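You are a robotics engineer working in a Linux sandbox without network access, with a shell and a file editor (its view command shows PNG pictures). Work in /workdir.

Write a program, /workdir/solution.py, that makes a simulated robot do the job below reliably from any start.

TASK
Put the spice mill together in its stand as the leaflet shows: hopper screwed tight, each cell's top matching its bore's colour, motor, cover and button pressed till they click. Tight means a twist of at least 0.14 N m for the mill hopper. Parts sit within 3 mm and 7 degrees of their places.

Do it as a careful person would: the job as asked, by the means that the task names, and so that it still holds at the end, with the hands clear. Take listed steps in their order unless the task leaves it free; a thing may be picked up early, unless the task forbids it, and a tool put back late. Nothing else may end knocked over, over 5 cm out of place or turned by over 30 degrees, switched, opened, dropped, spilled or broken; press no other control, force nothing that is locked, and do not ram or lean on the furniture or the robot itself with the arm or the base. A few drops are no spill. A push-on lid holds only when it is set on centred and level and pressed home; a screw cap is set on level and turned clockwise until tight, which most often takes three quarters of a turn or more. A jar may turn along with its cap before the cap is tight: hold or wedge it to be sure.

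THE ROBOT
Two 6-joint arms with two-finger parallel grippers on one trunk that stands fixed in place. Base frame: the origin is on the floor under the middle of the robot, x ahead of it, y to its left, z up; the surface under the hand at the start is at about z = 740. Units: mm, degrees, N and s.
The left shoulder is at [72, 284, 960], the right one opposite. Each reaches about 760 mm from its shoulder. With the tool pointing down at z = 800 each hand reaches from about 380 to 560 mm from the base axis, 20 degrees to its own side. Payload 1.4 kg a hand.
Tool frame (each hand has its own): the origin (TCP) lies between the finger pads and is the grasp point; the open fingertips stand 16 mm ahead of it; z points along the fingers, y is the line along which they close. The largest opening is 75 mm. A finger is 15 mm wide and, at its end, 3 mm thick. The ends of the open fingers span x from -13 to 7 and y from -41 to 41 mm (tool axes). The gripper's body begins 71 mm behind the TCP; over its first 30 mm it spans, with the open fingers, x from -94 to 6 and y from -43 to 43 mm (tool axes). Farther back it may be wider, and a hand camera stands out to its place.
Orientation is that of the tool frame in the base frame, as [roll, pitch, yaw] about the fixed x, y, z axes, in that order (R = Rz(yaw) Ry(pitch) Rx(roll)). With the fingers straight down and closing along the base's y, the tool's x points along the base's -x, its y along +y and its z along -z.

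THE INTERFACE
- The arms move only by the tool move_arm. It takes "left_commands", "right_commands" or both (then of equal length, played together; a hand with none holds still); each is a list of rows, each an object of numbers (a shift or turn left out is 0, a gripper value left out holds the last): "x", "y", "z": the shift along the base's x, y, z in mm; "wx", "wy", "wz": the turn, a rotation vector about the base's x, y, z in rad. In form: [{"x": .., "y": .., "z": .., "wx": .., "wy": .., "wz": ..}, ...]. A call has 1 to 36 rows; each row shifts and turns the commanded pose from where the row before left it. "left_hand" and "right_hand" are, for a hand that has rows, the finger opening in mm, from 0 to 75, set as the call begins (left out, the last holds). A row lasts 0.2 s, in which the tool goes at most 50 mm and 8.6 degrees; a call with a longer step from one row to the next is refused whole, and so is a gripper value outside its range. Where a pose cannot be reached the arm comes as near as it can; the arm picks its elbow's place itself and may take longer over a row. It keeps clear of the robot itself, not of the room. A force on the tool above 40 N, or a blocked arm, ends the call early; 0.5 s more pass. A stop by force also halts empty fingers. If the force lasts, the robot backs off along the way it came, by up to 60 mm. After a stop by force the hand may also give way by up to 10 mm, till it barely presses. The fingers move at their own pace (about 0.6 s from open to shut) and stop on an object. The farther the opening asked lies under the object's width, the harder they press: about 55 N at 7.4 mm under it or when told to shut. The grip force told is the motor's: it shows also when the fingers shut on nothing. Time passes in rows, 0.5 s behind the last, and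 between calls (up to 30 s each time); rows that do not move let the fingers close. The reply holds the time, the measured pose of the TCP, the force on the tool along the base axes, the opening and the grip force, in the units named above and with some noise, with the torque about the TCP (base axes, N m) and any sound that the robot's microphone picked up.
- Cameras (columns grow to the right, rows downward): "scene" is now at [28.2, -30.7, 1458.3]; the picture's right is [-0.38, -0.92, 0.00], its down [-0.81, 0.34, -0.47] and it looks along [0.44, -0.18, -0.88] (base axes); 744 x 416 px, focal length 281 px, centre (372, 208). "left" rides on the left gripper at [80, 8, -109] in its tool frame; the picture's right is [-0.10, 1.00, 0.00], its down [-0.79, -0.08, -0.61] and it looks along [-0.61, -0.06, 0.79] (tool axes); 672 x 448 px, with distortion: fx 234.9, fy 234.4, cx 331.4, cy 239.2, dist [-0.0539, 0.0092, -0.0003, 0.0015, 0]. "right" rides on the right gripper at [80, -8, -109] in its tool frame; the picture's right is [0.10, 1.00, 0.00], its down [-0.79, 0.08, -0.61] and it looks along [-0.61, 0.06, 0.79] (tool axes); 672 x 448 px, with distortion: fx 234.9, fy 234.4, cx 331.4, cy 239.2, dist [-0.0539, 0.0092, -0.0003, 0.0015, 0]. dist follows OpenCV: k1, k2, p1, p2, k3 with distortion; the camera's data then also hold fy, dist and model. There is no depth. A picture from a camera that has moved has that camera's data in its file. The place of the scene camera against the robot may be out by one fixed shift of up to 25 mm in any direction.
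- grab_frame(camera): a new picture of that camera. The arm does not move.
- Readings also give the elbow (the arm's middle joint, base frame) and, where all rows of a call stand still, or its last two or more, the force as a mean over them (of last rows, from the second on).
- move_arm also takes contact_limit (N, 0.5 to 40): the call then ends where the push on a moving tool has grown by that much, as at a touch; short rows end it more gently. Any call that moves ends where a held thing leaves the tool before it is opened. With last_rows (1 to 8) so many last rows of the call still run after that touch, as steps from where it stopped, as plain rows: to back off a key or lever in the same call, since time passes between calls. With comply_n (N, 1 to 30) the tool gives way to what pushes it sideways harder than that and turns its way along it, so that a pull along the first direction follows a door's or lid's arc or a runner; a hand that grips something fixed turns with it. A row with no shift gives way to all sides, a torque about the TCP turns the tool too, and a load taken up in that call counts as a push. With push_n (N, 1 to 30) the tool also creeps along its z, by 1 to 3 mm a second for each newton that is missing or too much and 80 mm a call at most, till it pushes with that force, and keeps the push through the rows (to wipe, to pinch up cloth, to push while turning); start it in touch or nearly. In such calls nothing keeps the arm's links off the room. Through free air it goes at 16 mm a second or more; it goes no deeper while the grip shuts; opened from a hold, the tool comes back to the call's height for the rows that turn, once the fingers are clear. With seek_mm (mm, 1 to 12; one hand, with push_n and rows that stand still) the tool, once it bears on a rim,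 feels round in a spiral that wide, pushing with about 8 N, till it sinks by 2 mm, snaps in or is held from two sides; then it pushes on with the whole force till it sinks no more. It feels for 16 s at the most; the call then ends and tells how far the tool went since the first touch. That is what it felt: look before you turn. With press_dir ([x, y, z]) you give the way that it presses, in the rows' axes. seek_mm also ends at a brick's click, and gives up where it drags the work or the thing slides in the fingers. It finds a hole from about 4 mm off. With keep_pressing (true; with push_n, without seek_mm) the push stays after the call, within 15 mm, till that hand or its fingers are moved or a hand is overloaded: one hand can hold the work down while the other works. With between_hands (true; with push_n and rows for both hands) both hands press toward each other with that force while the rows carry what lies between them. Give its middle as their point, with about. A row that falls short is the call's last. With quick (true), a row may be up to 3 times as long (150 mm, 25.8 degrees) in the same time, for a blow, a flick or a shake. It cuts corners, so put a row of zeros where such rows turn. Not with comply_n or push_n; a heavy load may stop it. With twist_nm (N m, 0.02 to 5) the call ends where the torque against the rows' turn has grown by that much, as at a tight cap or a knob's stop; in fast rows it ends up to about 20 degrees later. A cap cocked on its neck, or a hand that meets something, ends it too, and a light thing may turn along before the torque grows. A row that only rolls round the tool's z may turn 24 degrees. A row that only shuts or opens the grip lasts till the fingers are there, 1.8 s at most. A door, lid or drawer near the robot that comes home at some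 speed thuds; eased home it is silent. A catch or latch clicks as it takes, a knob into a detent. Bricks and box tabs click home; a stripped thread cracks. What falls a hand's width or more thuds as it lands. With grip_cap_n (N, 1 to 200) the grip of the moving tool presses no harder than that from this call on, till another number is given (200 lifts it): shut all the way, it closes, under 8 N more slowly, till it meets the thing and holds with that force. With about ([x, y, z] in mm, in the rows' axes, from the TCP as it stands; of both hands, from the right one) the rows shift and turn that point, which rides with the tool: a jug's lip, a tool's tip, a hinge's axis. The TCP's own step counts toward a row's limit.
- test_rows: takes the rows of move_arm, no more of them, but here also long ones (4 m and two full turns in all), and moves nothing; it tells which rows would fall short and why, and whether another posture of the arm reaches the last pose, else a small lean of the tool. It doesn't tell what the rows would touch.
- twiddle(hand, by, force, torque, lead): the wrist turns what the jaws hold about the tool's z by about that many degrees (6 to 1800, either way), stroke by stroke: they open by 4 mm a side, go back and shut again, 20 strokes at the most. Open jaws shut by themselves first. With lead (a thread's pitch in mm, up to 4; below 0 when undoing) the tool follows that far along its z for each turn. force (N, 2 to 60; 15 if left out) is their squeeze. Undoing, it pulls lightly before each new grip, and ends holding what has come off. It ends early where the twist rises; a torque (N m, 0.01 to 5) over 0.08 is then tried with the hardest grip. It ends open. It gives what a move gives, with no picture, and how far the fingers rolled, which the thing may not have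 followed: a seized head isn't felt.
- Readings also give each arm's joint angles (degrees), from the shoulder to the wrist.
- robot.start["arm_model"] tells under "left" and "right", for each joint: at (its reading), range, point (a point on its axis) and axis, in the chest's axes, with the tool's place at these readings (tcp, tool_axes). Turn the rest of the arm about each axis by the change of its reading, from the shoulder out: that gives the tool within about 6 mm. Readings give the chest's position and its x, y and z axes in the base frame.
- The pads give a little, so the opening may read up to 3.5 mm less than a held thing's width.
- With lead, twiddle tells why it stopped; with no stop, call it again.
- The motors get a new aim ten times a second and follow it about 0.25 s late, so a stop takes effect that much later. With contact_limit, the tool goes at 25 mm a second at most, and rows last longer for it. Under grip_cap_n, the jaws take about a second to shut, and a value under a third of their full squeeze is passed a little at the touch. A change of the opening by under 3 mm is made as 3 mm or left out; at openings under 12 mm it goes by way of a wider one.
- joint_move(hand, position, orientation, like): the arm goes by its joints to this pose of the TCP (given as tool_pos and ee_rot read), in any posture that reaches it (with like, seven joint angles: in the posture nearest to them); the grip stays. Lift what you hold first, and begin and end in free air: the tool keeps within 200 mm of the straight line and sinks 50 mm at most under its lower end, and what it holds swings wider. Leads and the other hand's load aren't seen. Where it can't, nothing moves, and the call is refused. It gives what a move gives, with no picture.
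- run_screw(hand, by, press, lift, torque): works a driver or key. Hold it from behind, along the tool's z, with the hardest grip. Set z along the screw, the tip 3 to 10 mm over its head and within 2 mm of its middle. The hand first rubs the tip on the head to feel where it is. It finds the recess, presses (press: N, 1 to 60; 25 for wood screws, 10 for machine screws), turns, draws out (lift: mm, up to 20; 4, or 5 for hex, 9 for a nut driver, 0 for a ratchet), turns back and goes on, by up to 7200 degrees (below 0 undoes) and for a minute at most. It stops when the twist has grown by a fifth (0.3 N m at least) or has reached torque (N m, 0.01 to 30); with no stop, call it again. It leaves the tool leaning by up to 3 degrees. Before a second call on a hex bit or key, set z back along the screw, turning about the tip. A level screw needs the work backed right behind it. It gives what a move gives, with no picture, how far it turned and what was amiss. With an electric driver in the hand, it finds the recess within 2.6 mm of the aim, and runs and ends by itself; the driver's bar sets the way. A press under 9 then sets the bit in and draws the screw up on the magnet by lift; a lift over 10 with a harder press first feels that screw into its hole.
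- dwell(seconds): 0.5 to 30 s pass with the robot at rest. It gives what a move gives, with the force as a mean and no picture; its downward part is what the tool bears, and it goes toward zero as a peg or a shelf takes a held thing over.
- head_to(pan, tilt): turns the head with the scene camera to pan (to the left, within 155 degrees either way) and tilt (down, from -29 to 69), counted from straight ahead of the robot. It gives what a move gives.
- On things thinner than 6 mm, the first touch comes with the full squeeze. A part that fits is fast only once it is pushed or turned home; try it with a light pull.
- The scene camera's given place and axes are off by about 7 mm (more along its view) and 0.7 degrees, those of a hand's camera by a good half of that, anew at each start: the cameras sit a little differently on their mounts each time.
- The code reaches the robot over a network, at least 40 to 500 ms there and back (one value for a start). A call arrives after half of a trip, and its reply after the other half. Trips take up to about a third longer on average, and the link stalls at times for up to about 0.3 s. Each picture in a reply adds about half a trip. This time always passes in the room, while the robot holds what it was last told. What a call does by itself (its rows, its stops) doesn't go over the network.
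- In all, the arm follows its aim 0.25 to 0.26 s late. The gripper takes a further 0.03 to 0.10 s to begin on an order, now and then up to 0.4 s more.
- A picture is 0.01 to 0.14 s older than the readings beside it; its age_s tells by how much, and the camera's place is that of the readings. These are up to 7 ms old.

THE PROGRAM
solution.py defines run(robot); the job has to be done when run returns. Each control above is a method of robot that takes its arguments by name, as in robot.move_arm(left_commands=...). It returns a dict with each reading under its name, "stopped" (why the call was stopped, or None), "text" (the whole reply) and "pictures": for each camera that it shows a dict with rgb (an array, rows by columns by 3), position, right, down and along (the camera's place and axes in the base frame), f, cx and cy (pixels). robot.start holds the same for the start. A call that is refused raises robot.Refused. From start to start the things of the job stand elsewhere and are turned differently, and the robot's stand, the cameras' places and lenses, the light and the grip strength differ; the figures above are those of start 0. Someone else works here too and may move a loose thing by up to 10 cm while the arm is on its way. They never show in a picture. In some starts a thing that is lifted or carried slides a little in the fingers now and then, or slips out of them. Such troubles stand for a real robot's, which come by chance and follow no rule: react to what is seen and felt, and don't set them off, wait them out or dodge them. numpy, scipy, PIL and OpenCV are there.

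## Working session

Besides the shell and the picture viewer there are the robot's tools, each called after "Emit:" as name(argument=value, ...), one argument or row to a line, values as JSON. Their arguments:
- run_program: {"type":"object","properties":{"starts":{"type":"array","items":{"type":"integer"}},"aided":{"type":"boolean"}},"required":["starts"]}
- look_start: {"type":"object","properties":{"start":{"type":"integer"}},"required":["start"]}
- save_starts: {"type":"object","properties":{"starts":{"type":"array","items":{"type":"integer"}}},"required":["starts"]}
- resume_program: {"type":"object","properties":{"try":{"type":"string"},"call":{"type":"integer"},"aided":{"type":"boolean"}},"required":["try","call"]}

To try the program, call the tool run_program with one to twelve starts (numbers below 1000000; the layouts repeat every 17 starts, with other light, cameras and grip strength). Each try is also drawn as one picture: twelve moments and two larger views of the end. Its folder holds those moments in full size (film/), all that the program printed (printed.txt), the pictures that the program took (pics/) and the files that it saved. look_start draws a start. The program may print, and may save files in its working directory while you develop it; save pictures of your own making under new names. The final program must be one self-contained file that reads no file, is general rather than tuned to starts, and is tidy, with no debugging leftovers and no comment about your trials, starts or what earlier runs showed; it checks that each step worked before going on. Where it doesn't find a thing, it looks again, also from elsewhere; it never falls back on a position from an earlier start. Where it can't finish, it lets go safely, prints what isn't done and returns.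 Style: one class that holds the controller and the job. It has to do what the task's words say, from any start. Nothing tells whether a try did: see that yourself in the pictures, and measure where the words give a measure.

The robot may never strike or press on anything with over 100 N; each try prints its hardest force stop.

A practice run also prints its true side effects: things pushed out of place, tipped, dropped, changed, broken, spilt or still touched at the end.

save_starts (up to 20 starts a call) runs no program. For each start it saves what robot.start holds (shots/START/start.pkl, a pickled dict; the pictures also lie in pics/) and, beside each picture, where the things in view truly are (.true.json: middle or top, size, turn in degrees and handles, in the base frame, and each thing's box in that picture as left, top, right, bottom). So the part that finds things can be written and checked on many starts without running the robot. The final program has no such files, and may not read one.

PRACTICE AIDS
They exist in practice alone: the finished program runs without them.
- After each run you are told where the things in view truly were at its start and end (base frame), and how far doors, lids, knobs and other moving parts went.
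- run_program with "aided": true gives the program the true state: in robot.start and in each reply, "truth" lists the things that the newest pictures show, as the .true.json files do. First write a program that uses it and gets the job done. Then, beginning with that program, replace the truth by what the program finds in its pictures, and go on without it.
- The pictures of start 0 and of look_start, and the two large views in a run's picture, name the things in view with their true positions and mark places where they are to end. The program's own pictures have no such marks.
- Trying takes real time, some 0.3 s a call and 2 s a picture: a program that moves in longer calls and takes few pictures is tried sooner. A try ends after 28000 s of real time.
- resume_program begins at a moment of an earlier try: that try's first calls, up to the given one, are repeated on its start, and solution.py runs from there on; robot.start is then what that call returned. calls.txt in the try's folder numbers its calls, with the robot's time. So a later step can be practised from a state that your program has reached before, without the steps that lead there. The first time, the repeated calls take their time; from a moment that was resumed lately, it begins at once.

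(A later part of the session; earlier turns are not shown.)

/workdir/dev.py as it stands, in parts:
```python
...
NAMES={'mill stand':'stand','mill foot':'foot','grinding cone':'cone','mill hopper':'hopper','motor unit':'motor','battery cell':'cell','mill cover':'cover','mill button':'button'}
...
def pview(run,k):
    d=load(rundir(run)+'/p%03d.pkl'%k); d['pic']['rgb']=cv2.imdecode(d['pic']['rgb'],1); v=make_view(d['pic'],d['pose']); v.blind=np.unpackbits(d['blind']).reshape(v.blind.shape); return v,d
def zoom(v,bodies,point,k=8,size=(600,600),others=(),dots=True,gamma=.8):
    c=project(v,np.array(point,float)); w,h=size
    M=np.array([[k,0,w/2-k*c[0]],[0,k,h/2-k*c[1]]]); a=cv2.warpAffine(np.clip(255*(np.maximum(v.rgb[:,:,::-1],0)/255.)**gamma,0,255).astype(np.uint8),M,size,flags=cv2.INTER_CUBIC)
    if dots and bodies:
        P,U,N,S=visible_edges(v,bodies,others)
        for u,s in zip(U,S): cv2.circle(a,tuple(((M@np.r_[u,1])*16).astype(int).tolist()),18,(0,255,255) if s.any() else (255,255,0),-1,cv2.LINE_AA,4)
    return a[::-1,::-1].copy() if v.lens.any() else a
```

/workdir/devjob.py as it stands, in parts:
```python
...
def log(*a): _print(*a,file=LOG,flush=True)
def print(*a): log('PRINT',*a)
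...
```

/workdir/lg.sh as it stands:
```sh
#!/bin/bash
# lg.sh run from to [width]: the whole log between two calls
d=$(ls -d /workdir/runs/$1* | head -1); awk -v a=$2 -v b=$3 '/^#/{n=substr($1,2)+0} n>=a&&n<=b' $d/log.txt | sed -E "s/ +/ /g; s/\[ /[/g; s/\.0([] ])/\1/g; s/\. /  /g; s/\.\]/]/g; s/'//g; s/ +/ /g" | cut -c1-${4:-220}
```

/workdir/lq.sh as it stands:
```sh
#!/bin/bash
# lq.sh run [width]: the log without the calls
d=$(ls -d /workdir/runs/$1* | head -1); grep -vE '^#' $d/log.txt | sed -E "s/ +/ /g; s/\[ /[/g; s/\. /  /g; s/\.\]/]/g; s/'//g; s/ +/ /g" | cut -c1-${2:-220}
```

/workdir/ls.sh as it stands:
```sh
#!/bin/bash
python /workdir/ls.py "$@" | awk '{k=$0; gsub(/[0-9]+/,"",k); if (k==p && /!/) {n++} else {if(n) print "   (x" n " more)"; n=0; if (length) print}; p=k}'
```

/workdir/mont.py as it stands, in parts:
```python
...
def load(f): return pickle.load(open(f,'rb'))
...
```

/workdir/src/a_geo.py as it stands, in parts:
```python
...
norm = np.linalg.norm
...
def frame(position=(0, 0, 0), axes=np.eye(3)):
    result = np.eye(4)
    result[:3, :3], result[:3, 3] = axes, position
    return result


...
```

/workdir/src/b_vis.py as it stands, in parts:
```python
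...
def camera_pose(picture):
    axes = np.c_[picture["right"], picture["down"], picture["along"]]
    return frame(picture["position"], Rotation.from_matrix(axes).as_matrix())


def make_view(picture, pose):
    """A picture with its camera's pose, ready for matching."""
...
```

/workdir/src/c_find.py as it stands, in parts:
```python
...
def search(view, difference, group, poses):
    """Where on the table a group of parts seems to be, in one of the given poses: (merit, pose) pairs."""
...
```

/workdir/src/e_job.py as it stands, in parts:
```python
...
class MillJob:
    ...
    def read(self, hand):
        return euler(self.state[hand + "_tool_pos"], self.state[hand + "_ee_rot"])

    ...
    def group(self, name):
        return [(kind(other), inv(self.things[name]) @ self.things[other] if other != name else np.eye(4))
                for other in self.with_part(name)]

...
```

```bash
cd /workdir && ./ls.sh 041_start3 041_start11 041_start16 | sed -E 's/ proud / p/g; s/ t0//g'|cut -c1-230
```

```text
== 041_start3
stand_0: L30 #17 <note_slip<play<travel<set_down<place_stand> ! the stand slipped out of the fingers.
stand_17: D[stand,button,cell3] D[button,cell3] L20 L30
foot_44: D[button,cell3] R30 #57 <note_slip<play<travel<insert> ! the foot slipped out of the fingers.
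foot_57: D[button,cell3,foot] D[button,cell3] R20 #61 <refute<expect<take<fetch<insert> ! the foot is not where it seemed to be.
   (x1 more)
foot_65: D[button,cell3,foot] d[button,cell3,foot] #76 <travel<find<fetch<insert> ! the right arm did not get where it was sent.
foot_76: D[button,cell3,foot] d[button,cell3] R10 #85 <refute<expect<take<fetch<insert> ! the foot is not where it seemed to be.
foot_85: D[button,cell3,foot] d[button,cell3] R20 R30 #94 <refute<expect<take<fetch<insert> ! the foot is not where it seemed to be.
   (x1 more)
foot_103: D[button,cell3,foot] d[button,cell3,foot] #112 <travel<find<fetch<insert> ! the right arm did not get where it was sent.
   (x3 more)
foot_139: D[button,cell3,foot] d[button,cell3] R45 #145 <refute<expect<take<fetch<insert> ! the foot is not where it seemed to be.
foot_145: D[button,cell3,foot] d[button,cell3,foot] #151 <travel<find<fetch<insert> ! no room for the right arm.
foot_151: D[button,cell3,foot] d[button,cell3,foot] #157 <travel<find<fetch<insert> ! no room for the right arm. ! foot, cone, hopper, motor, cell0, cell1, cell2, cell3, cover, button
END real 961 cpu 380
== 041_start11
stand_0: R45 #16 <note_slip<play<line<take<fetch<place_stand> ! the stand slipped out of the fingers.
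stand_16: D[stand] R38
foot_44: L20 #58 <note_slip<play<travel<insert> ! the foot slipped out of the fingers.
foot_58: D[foot] L0 #108 <note_slip<play<line<take<fetch<insert> ! the foot slipped out of the fingers.
foot_108: D[foot] L10 L0 L10 L0 #179 <fetch<insert> ! the foot cant be held as it has to be.
foot_179: L0 L10 L0 L10 #254 <fetch<insert> ! the foot cant be held as it has to be.
foot_254: L0 L20 #327 <fetch<insert> ! the foot cant be held as it has to be.
foot_327: L0 L10 L0 L10 L0 #397 <fetch<insert> ! the foot cant be held as it has to be.
foot_397: L10 L0 L10 L0 #471 <fetch<insert> ! the foot cant be held as it has to be.
   (x1 more)
foot_543: L0 #614 <fetch<insert> ! the foot cant be held as it has to be.
foot_614: L10 L0 L10 L0 #689 <fetch<insert> ! the foot cant be held as it has to be.
   (x2 more)
foot_833: L0 L10 L0 #907 <fetch<insert> ! the foot cant be held as it has to be.
foot_907: L10 L0 L10 L0 L10 L0 #977 <fetch<insert> ! the foot cant be held as it has to be. ! foot, cone, hopper, motor, cell0, cell1, cell2, cell3, cover, button
END real 1857 cpu 167
== 041_start16
stand_0: L20
foot_28: L38 c2 sink-1 p0.2/0.80 z770
cone_58: L20 c4 sink-2 p0.3/0.70 z793
hopper_103: L20 c3 sink+0 p4.8/0.76 z809 p-0.1/0.65 z804
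motor_179: R38 R45 #194 <note_slip<play<travel<insert> ! the motor slipped out of the fingers.
motor_194: D[motor] R20 R40 #209 <note_slip<play<travel<set_down<set_aside<fetch<insert> ! the motor slipped out of the fingers.
motor_209: D[motor] R20 R-30 R-20 c2 sink-1 p2.4/0.69spin-2 z847
cell0_273: R0 R-30 c3 sink-2 p-0.2/0.73ok z870
cell1_325: R0 R-30 c3 sink-1 p0.2/0.63ok z870
cell2_377: R0 R-20 R-30 #407 <note_slip<play<line<take<fetch<insert> ! the cell slipped out of the fingers.
cell2_407: D[cell2] R0 #409 <travel<take<fetch<insert> ! no room for the right arm.
cell2_409: R-20 R-10 R-20 R-30 c7 sink-1 p1.2/0.70ok z866 t180
cell3_479: R0 R-20 R-30 c3 sink+1 pNone/0.63ok z866 t180 p-0.2/0.84ok z866 t180
cover_533: L40 L-30 c3 sink-0 p1.4/0.76 z870
button_606: L50 #620 <note_slip<play<travel<insert> ! the button slipped out of the fingers.
button_620: L0 FORCE#628 #631 <take<fetch<insert> ! the fingers did not close on the button.
button_631: R30 #645 <refute<expect<insert> ! the stand is not where it seemed to be.
button_645: D[stand] d[stand] #651 <travel<find> ! the left arm did not get where it was sent.
button_651: D[stand] #654 <note_slip<play<travel<find> ! the button slipped out of the fingers.
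button_654: D[stand,button] d[stand,button] #660 <travel<find> ! the left arm did not get where it was sent.
   (x7 more)
button_702: D[stand,button] d[stand,button] #708 <travel<find> ! the left arm did not get where it was sent. ! button
END real 2294 cpu 648
```

View /workdir/runs/041_start3/film.png

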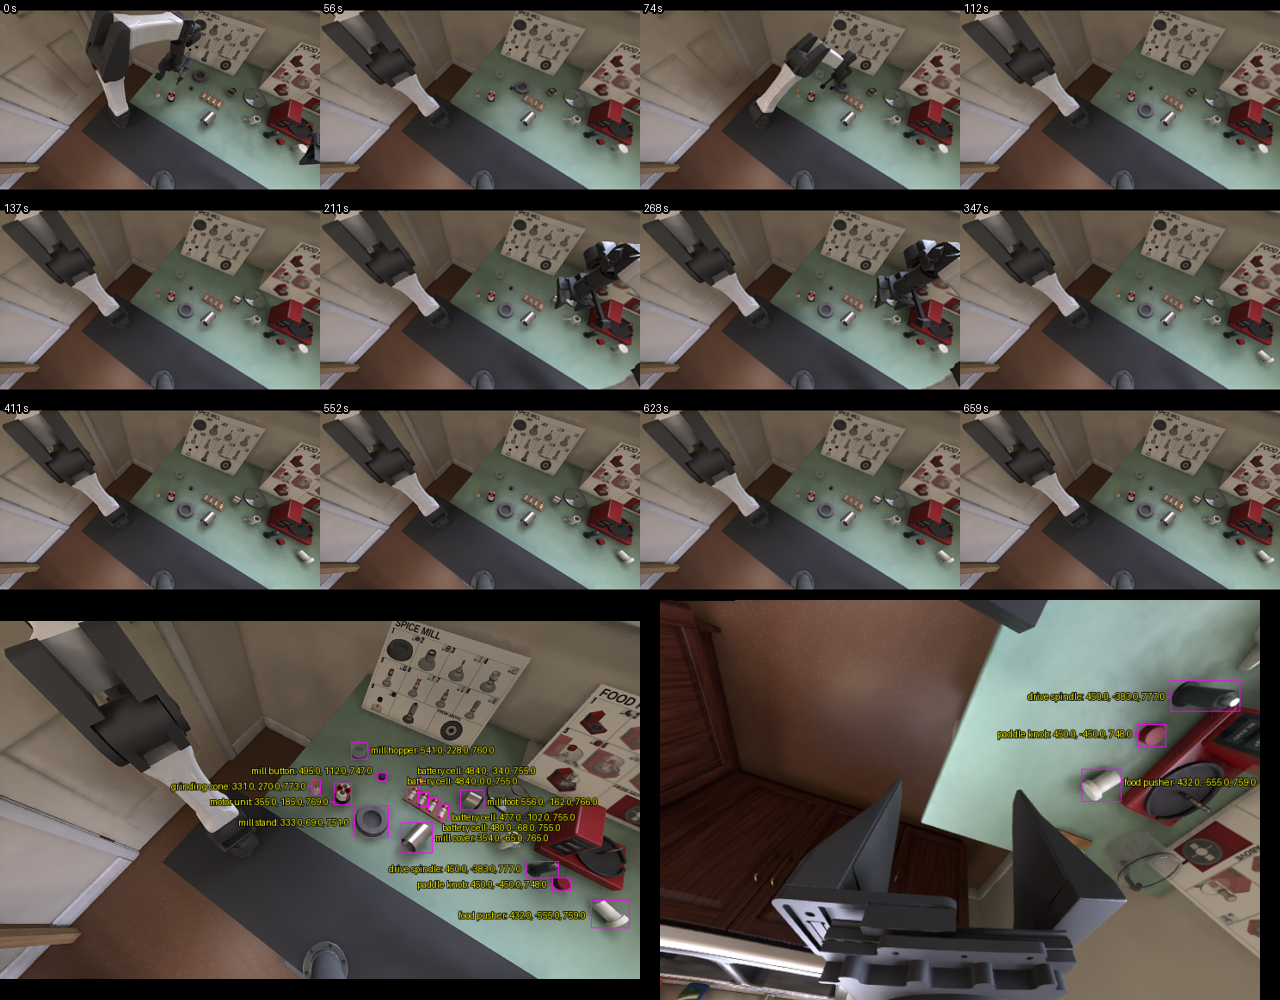

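```bash
cd /workdir && ./lg.sh 041_start3 44 86 200 | grep -vE "grab|=3 |^ *AT|STEP" | sed -E 's/ F\[[^]]*\] T\[[^]]*\]//; s/err \[.*//' | cut -c1-190
```

```text
 locate right [stand] m 0.58 moved [-2.2 1.8 -0.5] axis [-0.5 -0.8 57.3] truth [333 69 751] t0 y-19 est-truth [3.8 2 -0.9] 
#45 t112 right=25 right_hand=75 [133.6 -548.3 1020.4] [178.3 0.9 104.6] g75.1/0.0
 DETECT 1s scene lost [button, cell3] cone [337 277] [5.9 7.4 -0 ]; cover [356 -61] [1.7 4.3 0.5]; motor [359 191] [3.7 5.8 -0 ]; foot [600 -118] [3.1 1.9 0 ]; cell0 [479 -99] [1.9 3.2 0 ]; 
 plan foot right pitch 30 yaw 40 0.6s
#47 t119 right=27 right_hand=75 [580.8 -130 849.7] [176.9 31.1 -141.6] g75.1/0.0
 locate right [foot] m 0.58 moved [0.5 -4.8 -0.1] axis [-0 0 57.3] truth [597 -120 762] t0 y-29 est-truth [3.6 -2.9 -0.1] 
 plan foot right pitch 30 yaw 40 0.4s
#49 t121 right=6 right_hand=75 [585.1 -129.2 817] [176.8 31 -141.7] g75.1/0.0
 locate right [foot] m 0.53 moved [-0.2 -0.1 -0 ] axis [-0.1 -0 57.3] truth [597 -120 762] t0 y-29 est-truth [3.5 -3 -0.1] 
#52 t125 right=6 contact_limit=12 [594.4 -123.5 781.4] [177.2 31.6 -141] g75.1/0.1
#53 t127 right=1 right_hand=0 [596.1 -122.8 780.8] [177 31.7 -141.4] g49.6/56.5
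#55 t130 right=7 [586.7 -129.9 834.6] [176.8 31.3 -141.8] g49.6/56.7
 load foot m 0.48 (0.48 0.48) change [-2.4 0.1 1.6 -0 -0.8 0 ] axis [-0.2 -0.5 57.3] truth [588 -126 815] t1 y-29 est-truth [5 -2.6 0.5]
#57 t132 right=13 [507.6 -51.5 850.2] [-179.5 29.3 -133] g0.0/30 stopped in row 4 (right hand): the held thing left the tool
PRINT Trouble: the foot slipped out of the fingers.
#58 t137 right=24 right_hand=75 [134.4 -547.7 1022.4] [178 0.5 104.2] g74.8/0.0
 DETECT 0s scene lost [button, cell3, foot] cone [333 280] [2 10.1 -0 ]; cover [352 -63] [-2.3 1.7 0.5]; motor [355 192] [0.1 7 -0 ]; cell0 [477 -102] [0.1 -0.4 0 ]; cell1 [485 2] [1.2 2.2 -
 DETECT 10s scene lost [button, cell3] foot [553 -164] [-3.4 -2.4 -4 ]
 plan foot right pitch 20 yaw 30 0.1s
#60 t152 right=24 right_hand=75 [537.3 -168.4 831.8] [176.8 21.1 -151.8] g74.8/0.0
 locate right [foot] m 0.29 NOMATCH moved [0 0 0] axis [0 0 -57.3] truth [556 -162 766] t90 y-2 est-truth [-3.4 -2.4 -4 ] 
PRINT Trouble: the foot is not where it seemed to be.
#62 t158 right=22 right_hand=75 [135.1 -553.2 1022.3] [178 0.4 104.4] g74.8/0.1
 DETECT 0s scene lost [button, cell3, foot] cone [333 280] [1.8 10.1 -0 ]; cover [352 -63] [-2.3 1.7 0.5]; motor [355 192] [0.2 6.9 -0 ]; cell0 [477 -102] [0.1 -0.3 0 ]; cell1 [485 2] [1.2 2
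 DETECT 11s scene lost [button, cell3, foot] 
 DETECT 15s scene lost [button, cell3] foot [558 -165] [2 -3.5 -4 ]
 plan foot right pitch 20 yaw 30 0.2s
#64 t182 right=27 right_hand=75 [543.8 -169.5 848] [176.8 21.4 -152.1] g74.8/0.0
 locate right [foot] m 0.29 NOMATCH moved [0 0 0] axis [-0 0 57.3] truth [556 -162 766] t90 y-2 est-truth [2 -3.5 -4 ] 
PRINT Trouble: the foot is not where it seemed to be.
#66 t188 right=23 right_hand=75 [137.7 -550.9 1019.2] [178.4 0.6 104.5] g74.8/0.1
 DETECT 0s scene lost [button, cell3, foot] cone [333 280] [2.3 10.2 -0 ]; cover [352 -63] [-2.4 1.6 0.5]; motor [355 192] [-0.2 6.8 -0 ]; cell0 [477 -102] [0.1 -0.4 -0 ]; cell1 [485 3] [1.2
 DETECT 10s scene lost [button, cell3, foot] 
 DETECT 11s scene lost [button, cell3, foot] 
#68 t211 right=22 [364.6 -137.6 990.3] [177 5.6 -156.4] g74.8/0.0
 DETECT 7s hand lost [button, cell3, foot] 
#70 t220 right=11 [417.5 -354.6 991] [177.6 5.2 168.7] g74.8/0.1
 DETECT 5s hand lost [button, cell3, foot] 
#72 t228 right=12 right_hand=75 [136.3 -551.2 1023.4] [178.2 0.7 104.3] g74.8/0.1
#73 t233 left=26 [242 22.3 986.4] [-178.9 2.6 121.6] g75.1/0.1
 DETECT 4s hand lost [button, cell3, foot] 
#75 t243 left=22 left_hand=75 [141.5 522.2 1017.5] [-178.9 -3.7 -107.7] g75.1/0.0
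#76 t244 right=22 [242.3 -511.9 1003.2] [178.3 -5.6 128.2] g74.8/0.1
PRINT Trouble: the right arm did not get where it was sent.
#77 t246 right=5 right_hand=75 [133.4 -549.5 1021.2] [178.1 -0.2 103.9] g74.8/0.2
 DETECT 0s scene lost [button, cell3, foot] cone [333 280] [2 10.1 -0 ]; cover [352 -63] [-2.2 1.7 0.5]; motor [355 192] [0 7 -0]; cell0 [477 -102] [0.1 -0.3 -0 ]; cell1 [485 3] [1.2 2.6 -0 
 DETECT 10s scene lost [button, cell3, foot] 
 DETECT 9s scene lost [button, cell3, foot] 
#79 t268 right=22 [366.4 -134.2 993.1] [177.1 6.1 -155.8] g74.8/0.1
 DETECT 6s hand lost [button, cell3] foot [482 -293] [-74.3 -130.8 -4 ]
 plan foot right pitch 10 yaw -30 0.1s
#81 t277 right=11 right_hand=75 [477.6 -291 831] [177.4 9.1 148.8] g74.8/0.1
 locate right [foot] m 0.37 moved [4.2 -3 -0 ] axis [-4.2 1 -57.1] truth [556 -162 766] t90 y-2 est-truth [-70.1 -133.8 -4 ] 
 plan foot right pitch 10 yaw -10 0.1s
#83 t280 right=4 [480.3 -293.2 833.4] [177.4 9.6 168.7] g74.8/0.0
#84 t281 right=6 right_hand=75 [481.5 -293.4 803] [177.2 9.4 168.8] g74.8/0.1
 locate right [foot] m 0.29 NOMATCH moved [0 0 0] axis [-4.2 1 -57.1] truth [556 -162 766] t90 y-2 est-truth [-70.1 -133.8 -4 ] 
 locate right [foot] m 0.32 NOMATCH moved [0 0 0] axis [-4.2 1 -57.1] truth [556 -162 766] t90 y-2 est-truth [-70.1 -133.8 -4 ] 
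PRINT Trouble: the foot is not where it seemed to be.
#86 t288 right=24 right_hand=75 [138.1 -550.2 1019] [178.1 0.6 104.5] g74.8/0.2
```

```bash
cd /workdir && ./lg.sh 041_start3 86 104 200 | grep -vE "grab|^ *AT|STEP|scene" | sed -E 's/ T\[[^]]*\]//; s/err \[.*//' | cut -c1-170; grep -n "leant\|heard" runs/041_start3/log.txt | cut -c1-250; ./lg.sh 041_start3 57 70 | grep grab; cat > tmp/g4.py <<'EOF'
exec(open('dev.py').read())
out=[]
for r,ks in (('3',[int(a) for a in sys.argv[1].split(',')]),):
  for k in ks:
    v,x=pview('041_start'+r,k); t=[t for t in x['truth'] if t['name']=='mill foot'][0]
    out.append(zoom(v,[],t['centre'],norm(v.eye-t['centre'])/70,(350,350),dots=0))
cv2.imwrite('tmp/a.png',np.hstack(out))
EOF
```

```text
#86 t288 right=24 right_hand=75 [138.1 -550.2 1019] [178.1 0.6 104.5] F[-0.3 -0.1 1.5] g74.8/0.2
#88 t310 right=16 [379.7 -336.2 991.3] [177.3 4.5 169.5] F[-1.35 0.44 -0.72] g74.8/0.1
 DETECT 5s hand lost [button, cell3] foot [449 -527] [-107.3 -365.5 -4 ]
 plan foot right pitch 20 yaw -70 0.1s
#90 t318 right=13 right_hand=75 [451.5 -515.8 829.9] [178.3 18.5 109.3] F[-0.87 0.76 0.02] g74.8/0.0
 locate right [foot] m 0.41 moved [3.2 -10.6 -0.7] axis [0.5 0.4 -57.3] truth [556 -162 766] t90 y-2 est-truth [-104.1 -376 -4.7] 
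 plan foot right pitch 30 yaw -30 0.1s
#92 t321 right=8 [437.1 -533.9 819.1] [176.7 30 148.2] F[0.3 -0.5 0.8] g74.8/0.1
#93 t323 right=5 right_hand=75 [446 -538.9 792.6] [177.1 30.3 149.3] F[-0.87 0.64 0.16] g74.8/0.0
 locate right [foot] m 0.28 NOMATCH moved [0 0 0] axis [0.5 0.4 -57.3] truth [556 -162 766] t90 y-2 est-truth [-104.1 -376 -4.7] 
 locate right [foot] m 0.26 NOMATCH moved [0 0 0] axis [0.5 0.4 -57.3] truth [556 -162 766] t90 y-2 est-truth [-104.1 -376 -4.7] 
PRINT Trouble: the foot is not where it seemed to be.
#95 t328 right=13 right_hand=75 [140.3 -556.8 1007.9] [177.6 0.4 105] F[0 -0.4 -0.1] g74.8/0.1
#97 t347 right=11 [335.2 -520 983.2] [177.6 5.3 139] F[-0.91 1.03 -0.61] g74.8/0.0
 DETECT 7s hand lost [button, cell3] foot [425 -558] [-130.9 -395.9 -4 ]
 plan foot right pitch 10 yaw -70 0.2s
#99 t355 right=9 right_hand=75 [431.9 -560.5 823.1] [177.7 8.7 109.7] F[-1.5 0.93 -0.24] g74.8/0.0
 locate right [foot] m 0.34 moved [2.4 4.4 -0.2] axis [-3.8 -5.3 -56.9] truth [556 -162 766] t90 y-2 est-truth [-128.6 -391.4 -4.2] 
 plan foot right pitch 0 yaw -110 0.1s
#101 t358 right=7 [435.1 -561.3 816.7] [179.3 0 68.9] F[-2.1 1.7 0.2] g74.8/0.0
#102 t359 right=5 right_hand=75 [436.8 -561.4 789.4] [179.5 -0.7 68.7] F[-0.38 0.43 0.39] g74.8/0.0
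 locate right [foot] m 0.33 NOMATCH moved [0 0 0] axis [-3.8 -5.3 -56.9] truth [556 -162 766] t90 y-2 est-truth [-128.6 -391.4 -4.2] 
 locate right [foot] m 0.33 NOMATCH moved [0 0 0] axis [-3.8 -5.3 -56.9] truth [556 -162 766] t90 y-2 est-truth [-128.6 -391.4 -4.2] 
PRINT Trouble: the foot is not where it seemed to be.
#104 t363 right=12 right_hand=75 [137.2 -553.1 1001.7] [179.1 0.6 103.5] F[0 -1.2 1.2] g74.8/0.0
#59 grab scene pic 17
#61 grab right pic 18
#63 grab scene pic 19
#65 grab right pic 20
#67 grab scene pic 21
#69 grab right pic 22
```

```bash
cd /workdir && cat > tmp/g4.py <<'EOF'
exec(open('dev.py').read())
out=[]
def crop(v,c): return zoom(v,[],c,norm(v.eye-c)/75*235/v.focal[0],(290,290),dots=0)
s=load('runs/041_start3/scene017.pkl'); v=make_view(s[0],frame(s[2])@camera_pose(s[0])); out.append(crop(v,np.array([556,-162,766])))
for k in (18,22):
    v,x=pview('041_start3',k); out.append(crop(v,np.array([556,-162,766])))
n=0
for f in sorted(glob.glob('runs/041_start11/p*.pkl')):
    x=load(f); t=[t for t in x['truth'] if t['name']=='mill foot']
    if t and not any(x['load'].values()) and x['k']>16:
        n+=1
        if n in (1,3,5,7,9,11,13): v,_=pview('041_start11',x['k']); out.append(crop(v,np.array(t[0]['centre']))); cv2.putText(out[-1],'%d t%d'%(x['k'],t[0]['tilt']),(3,15),0,.5,(255,255,255))
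cv2.imwrite('tmp/a.png',np.vstack([np.hstack(out[:5]),np.hstack(out[5:10])]))
EOF
python tmp/g4.py; ./lq.sh 041_start11 | sed -n '/STEP foot_58/,/STEP foot_179/p' | grep -E "plan|load|PRINT" | sed -E 's/err \[.*//' | cut -c1-170
```

```text
 plan foot left pitch 0 yaw -80 0.1s
 plan foot left pitch 0 yaw -30 0.1s
 load foot m 0.80 (0.80 0.81) change [3.6 -0.8 -5.4 -0 -0.5 -0 ] axis [0.5 0 -57.3] truth [437 116 815] t179 y-28.0 est-truth [-2.2 -1.2 6.5]
 plan foot left pitch 0 yaw -20 0.2s
 plan foot left pitch 0 yaw 30 0.1s
 load foot m 0.82 (0.82 0.82) change [5.5 -0.7 -5.6 -0 -0.4 0 ] axis [0.7 0.5 -57.3] truth [402 169 815] t180 y-38.0 est-truth [-1.8 -0.8 6.5]
 plan foot left pitch 0 yaw -10 0.1s
 plan foot left pitch 0 yaw -50 0.1s
PRINT Trouble: the foot slipped out of the fingers.
 plan foot left pitch 10 yaw -50 0.1s
 plan foot left pitch 0 yaw -40 0.1s
 load foot m 0.85 (0.85 0.85) change [0 -0.6 -1.1 0.1 0.1 0 ] axis [0.3 -0.3 -57.3] truth [389 169 818] t180 y-118.0 est-truth [-1 -0.9 1.4]
 plan foot left pitch 0 yaw -50 0.1s
 plan foot left pitch 10 yaw -20 0.1s
 load foot m 0.78 (0.78 0.78) change [-1.2 -0.6 -0.9 0.1 -0.3 -0 ] axis [0.3 -0.2 -57.3] truth [378 153 819] t180 y-85.0 est-truth [0.5 -1.2 1.9]
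 plan foot left pitch 0 yaw -40 0.1s
 plan foot left pitch 0 yaw -10 0.1s
 load foot m 0.83 (0.83 0.83) change [5 -0.7 -4.8 0 -0.3 0 ] axis [0.4 0 -57.3] truth [380 170 817] t180 y-90.0 est-truth [-3.9 -1.3 5.5]
 plan foot left pitch 0 yaw -10 0.1s
 plan foot left pitch 0 yaw -70 0.2s
 load foot m 0.76 (0.76 0.76) change [-0.4 -0.6 -0.8 -0 0.1 -0 ] axis [-0.2 0 -57.3] truth [385 171 817] t180 y-99.0 est-truth [-3 -1.4 2.1]
PRINT Trouble: the foot cant be held as it has to be.
```

View /workdir/tmp/a.png

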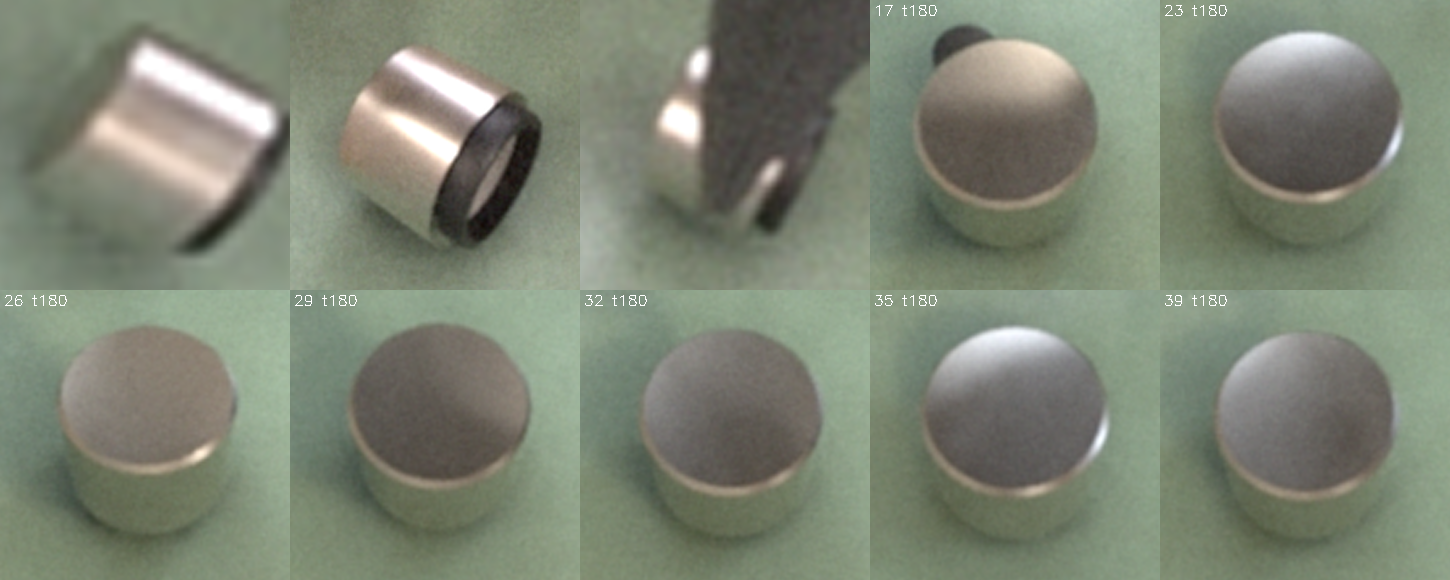

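```bash
cd /workdir && ./lg.sh 041_start16 612 646 230 | grep -vE "grab|^ *AT|STEP" | sed -E 's/ T\[[^]]*\]//; s/err \[.*//' | cut -c1-200
```

```text
 locate left [button] m 0.85 moved [0.1 0.5 0 ] axis [-0.1 -0.1 57.3] truth [667 0 747] t0 y-96 est-truth [5.3 -2.4 -0.1] 
#613 t1141 left=3 [660.2 5.6 777.1] [-178.5 50.8 151.9] F[-1 1.4 1] g49.9/0.0
#614 t1143 left=6 contact_limit=12 [666.7 3 756.7] [-178.4 50.7 152] F[-4 1.4 2.1] g49.9/0.0
#615 t1144 left=1 [666.5 0.7 756.6] [-178.4 50.1 151.9] F[-4.2 2.4 3.1] g49.9/0.0
#616 t1145 left=1 left_hand=0 [667.4 0.5 756.9] [-178.6 50.6 151.7] F[-0.28 0.63 2.52] g22.8/51.5
#617 t1146 left=3 [664.8 1.7 764.6] [-178.5 49.7 151.8] F[2.3 -1.1 0] g22.8/51.2
#618 t1148 left=7 [647.2 11.4 804] [-178.5 49 151.9] F[2.19 -0.89 -0.28] g22.8/51.0
 load button m 0.81 (0.81 0.79) change [-1.2 -0.4 -1.3 0 -0.1 -0.1] axis [1.2 -0.8 57.3] truth [647 13 793] t2 y-96 est-truth [4.5 -4.9 2.7]
#620 t1151 left=17 [437.7 40.2 957.5] [179.5 49.3 166.7] F[0.8 0 -0.2] g0.0/37.5 heard: thud stopped in row 10 (left hand): the held thing left the tool
PRINT Trouble: the button slipped out of the fingers.
#621 t1156 left=22 left_hand=75 [133.2 544.3 1020] [-179.4 0 -103] F[0 -1.3 -0.7] g75.0/0.2
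 DETECT 5s scene lost [] button [439 56] [-1.1 0.3 0 ]
 plan button left pitch 0 yaw -50 0.1s
#623 t1167 left=25 left_hand=75 [437.2 58.6 826.2] [-179 0.1 131.4] F[0.43 -0.68 -0.15] g75.0/0.0
 locate left [button] m 0.83 moved [2.2 -2.1 -0.3] axis [0.8 0 -57.3] truth [440 56 747] t0 y-118 est-truth [1.1 -1.7 -0.3] 
 plan button left pitch 0 yaw 10 0.1s
#625 t1170 left=10 [440.8 56.4 833] [-179.5 0.2 -169] F[-0.7 1.3 -0.6] g75.0/0.1
#626 t1172 left=6 left_hand=50 [438.7 56 798] [-179.4 -0.4 -168.4] F[0.06 0.06 0.51] g49.9/0.1
 locate left [button] m 0.80 moved [-0.2 -0.5 -0 ] axis [-0.8 -0 57.3] truth [440 56 747] t0 y-118 est-truth [0.9 -2.2 -0.3] 
#628 t1179 left=36 [461.3 55.4 800.1] [-89.5 -7 178] F[1.4 1.1 5.6] g49.7/0.1 the left forearm leant on something, up to 44 N heard: pop, thud hardest press of base, trunk or arm so far: 40 N stopped 
#629 t1180 left=25 contact_limit=12 [464 54.7 805.2] [-88.6 -7.3 177.8] F[-0.8 -0.3 0.5] g46.7/0.1 the left forearm leant on something, up to 37 N hardest press of base, trunk or arm so far: 40 N stop
#630 t1181 left=1 left_hand=50 [464 55.2 806] [-88.6 -7.5 177.8] F[-1.46 -0.08 1.96] g49.7/0 the left forearm leant on something, up to 11 N hardest press of base, trunk or arm so far: 40 N
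#631 t1182 left=24 [464 55.2 805.9] [-88.6 -7.5 177.8] F[-2.1 -1.3 3] g49.7/0 the left forearm leant on something, up to 12 N hardest press of base, trunk or arm so far: 40 N
PRINT Trouble: the fingers did not close on the button.
#632 t1188 left=31 left_hand=75 [135.1 542.3 1011.3] [-179.1 -0.1 -102.8] F[0.7 0.8 1.5] g74.5/0.1 the left forearm leant on something, up to 13 N hardest press of base, trunk or arm so far: 40 N
 DETECT 0s scene lost [] button [443 34] [-0.4 0.3 -0.3]
 plan button right pitch 30 yaw 10 0.7s
#634 t1195 right=27 right_hand=75 [419.9 25.7 821.4] [178.8 26.5 -170.9] F[-0.34 0.24 0.24] g74.5/0 hardest press of base, trunk or arm so far: 40 N
 locate right [button] m 0.89 moved [2.7 -2.9 -0.2] axis [1.6 0.1 57.3] truth [443 34 747] t0 y-117 est-truth [2.3 -2.6 -0.5] 
 plan button right pitch 30 yaw 10 0.3s
#636 t1198 right=6 right_hand=50 [430.9 22.7 791.1] [179 26.5 -171.6] F[-0.67 -0.5 0.54] g49.5/0.1 hardest press of base, trunk or arm so far: 40 N
 locate right [button] m 0.90 moved [0.1 -0.3 0 ] axis [1.6 0 57.3] truth [443 34 747] t0 y-117 est-truth [2.4 -2.9 -0.4] 
#638 t1200 right=3 [435.8 24 773.2] [179.3 26.4 -171.3] F[-0.7 -1.1 0.5] g49.5/0.1 hardest press of base, trunk or arm so far: 40 N
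#639 t1202 right=6 contact_limit=12 [442.6 25.2 752.2] [178.6 26.3 -171.2] F[-2.2 -1.6 4.1] g49.5/0.1 hardest press of base, trunk or arm so far: 40 N
#640 t1203 right=1 right_hand=0 [443.3 26.1 752.3] [178.5 26.3 -171] F[-0.98 -0.87 1.55] g22.8/50.8 hardest press of base, trunk or arm so far: 40 N
#641 t1204 right=3 [442.9 25.7 763.2] [178.6 26.2 -170.9] F[-0.1 0.6 -1.2] g22.8/51.3 hardest press of base, trunk or arm so far: 40 N
#642 t1206 right=6 [432.9 23.7 807.7] [178.5 26.2 -170.7] F[0.91 0.73 -0.49] g22.8/50.8 hardest press of base, trunk or arm so far: 40 N
 load button m 0.86 (0.86 0.85) change [0.3 -0.1 -1.3 -0.1 -0.2 0 ] axis [1.5 -0.1 57.3] truth [434 31 801] t0 y-117 est-truth [-0.4 -2.1 1.9]
#644 t1210 right=13 [338 87.3 949.3] [-179.6 28.2 170.9] F[-0.7 -1.41 -0.37] g22.8/51 hardest press of base, trunk or arm so far: 40 N
 locate right [cover] m 0.08 NOMATCH moved [0 0 0] axis [-0.3 -0.2 57.3] truth [371 219 765] t90 y21 est-truth [-31.9 -127.3 103.1] 
 locate right [cover] m 0.16 NOMATCH moved [0 0 0] axis [-0.3 -0.2 57.3] truth [371 219 765] t90 y21 est-truth [-31.9 -127.3 103.1] 
PRINT Trouble: the stand is not where it seemed to be.
#646 t1216 right=26 [146.8 -536.9 1017.1] [-179.9 -2.2 103.2] F[-0.5 -0.5 0] g22.8/50.8 hardest press of base, trunk or arm so far: 40 N
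```

```bash
cd /workdir && ./ls.sh 041 | grep -E "==|!" | grep -vE "cant be held|^foot_(6|7|8|1)|^button_(6[3-9]|7)" | sed -E 's/ proud / p/g; s/ t0//g; s/<[a-z_<]*>//; s/ out of the fingers//'|cut -c1-150 | tr '\n' ' '; cat > tmp/slips.py <<'EOF'
exec(open('dev.py').read())
import re
for d in sorted(glob.glob('runs/039*')+glob.glob('runs/041*')):
    L=open(d+'/log.txt').read().split('\n'); out=[]
    for i,l in enumerate(L):
        if l.startswith('PRINT') and 'slipped' in l:
            kn=l.split()[3]; c=[x for x in L[:i] if x.startswith('#') and 'grab' not in x][-1]; p=np.array(re.search(r'\[([^]]*)\]',c).group(1).split(),float)
            k=int([x for x in L[i:] if 'grab scene' in x][0].split()[-1]); T=[t for t in load(d+'/scene%03d.pkl'%k)[1] if NAMES.get(t['name'])==kn and (kn!='cell' or t['centre'][2]!=755 and t['centre'][2]<800)] or [t for t in load(d+'/scene%03d.pkl'%k)[1] if NAMES.get(t['name'])==kn]
            t=min(T,key=lambda t:norm(t['centre']-p)) if T else None
            out.append('%s h%.0f'%(kn,p[2]-740)+(' d%.0f t%d z%d'%(norm((t['centre']-p)[:2]),t['tilt'],t['centre'][2]) if t else ''))
    if out: print('\n',d[5:],'; '.join(out),end='')
EOF
python tmp/slips.py
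```

```text
== 041_start11 stand_0: R45 #16  ! the stand slipped. foot_44: L20 #58  ! the foot slipped. foot_58: D[foot] L0 #108  ! the foot slipped. == 041_start12 == 041_start13 == 041_start14 motor_164: L20 #180  ! the fingers did not close on the motor. == 041_start15 == 041_start16 motor_179: R38 R45 #194  ! the motor slipped. motor_194: D[motor] R20 R40 #209  ! the motor slipped. cell2_377: R0 R-20 R-30 #407  ! the cell slipped. cell2_407: D[cell2] R0 #409  ! no room for the right arm. button_606: L50 #620  ! the button slipped. button_620: L0 FORCE#628 #631  ! the fingers did not close on the button. == 041_start2 == 041_start3 stand_0: L30 #17  ! the stand slipped. foot_44: D[button,cell3] R30 #57  ! the foot slipped. foot_57: D[button,cell3,foot] D[button,cell3] R20 #61  ! the foot is not where it seemed to be. == 041_start4 button_473: L20 #492  ! no free way for the right arm. button_492: #497  ! no free way for the right arm. == 041_start7 stand_0: R20 #14  ! the stand slipped. cell1_274: D[cell3] R0 #289  ! the cell slipped. cell1_289: D[cell3,cell1] D[cell3] R-30 #300  ! the cell slipped. cell2_348: D[cell3] R0 #362  ! the cell slipped. 
 039_start0 cell h83 d113 t90 z747
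 039_start10 stand h85 d56 t0 z751; stand h86 d28 t0 z751; cell h64 d27 t90 z747
 039_start8 cell h100 d16 t90 z747
 039_start9 stand h87 d39 t0 z751; cell h69 d20 t90 z747; cell h153 d75 t90 z747; cell h70 d14 t90 z747
 041_start11 stand h74 d34 t0 z751; foot h87 d133 t180 z762; foot h75 d33 t180 z762
 041_start16 motor h143 d162 t94 z764; motor h64 d48 t94 z764; cell h78 d65 t90 z747; button h218 d16 t0 z747; button h257 d218 t90 z752
 041_start3 stand h118 d62 t5 z755; foot h110 d121 t90 z766
 041_start7 stand h48 d26 t0 z751; cell h59 d8 t90 z747; cell h68 d11 t90 z747; cell h60 d10 t90 z747
```

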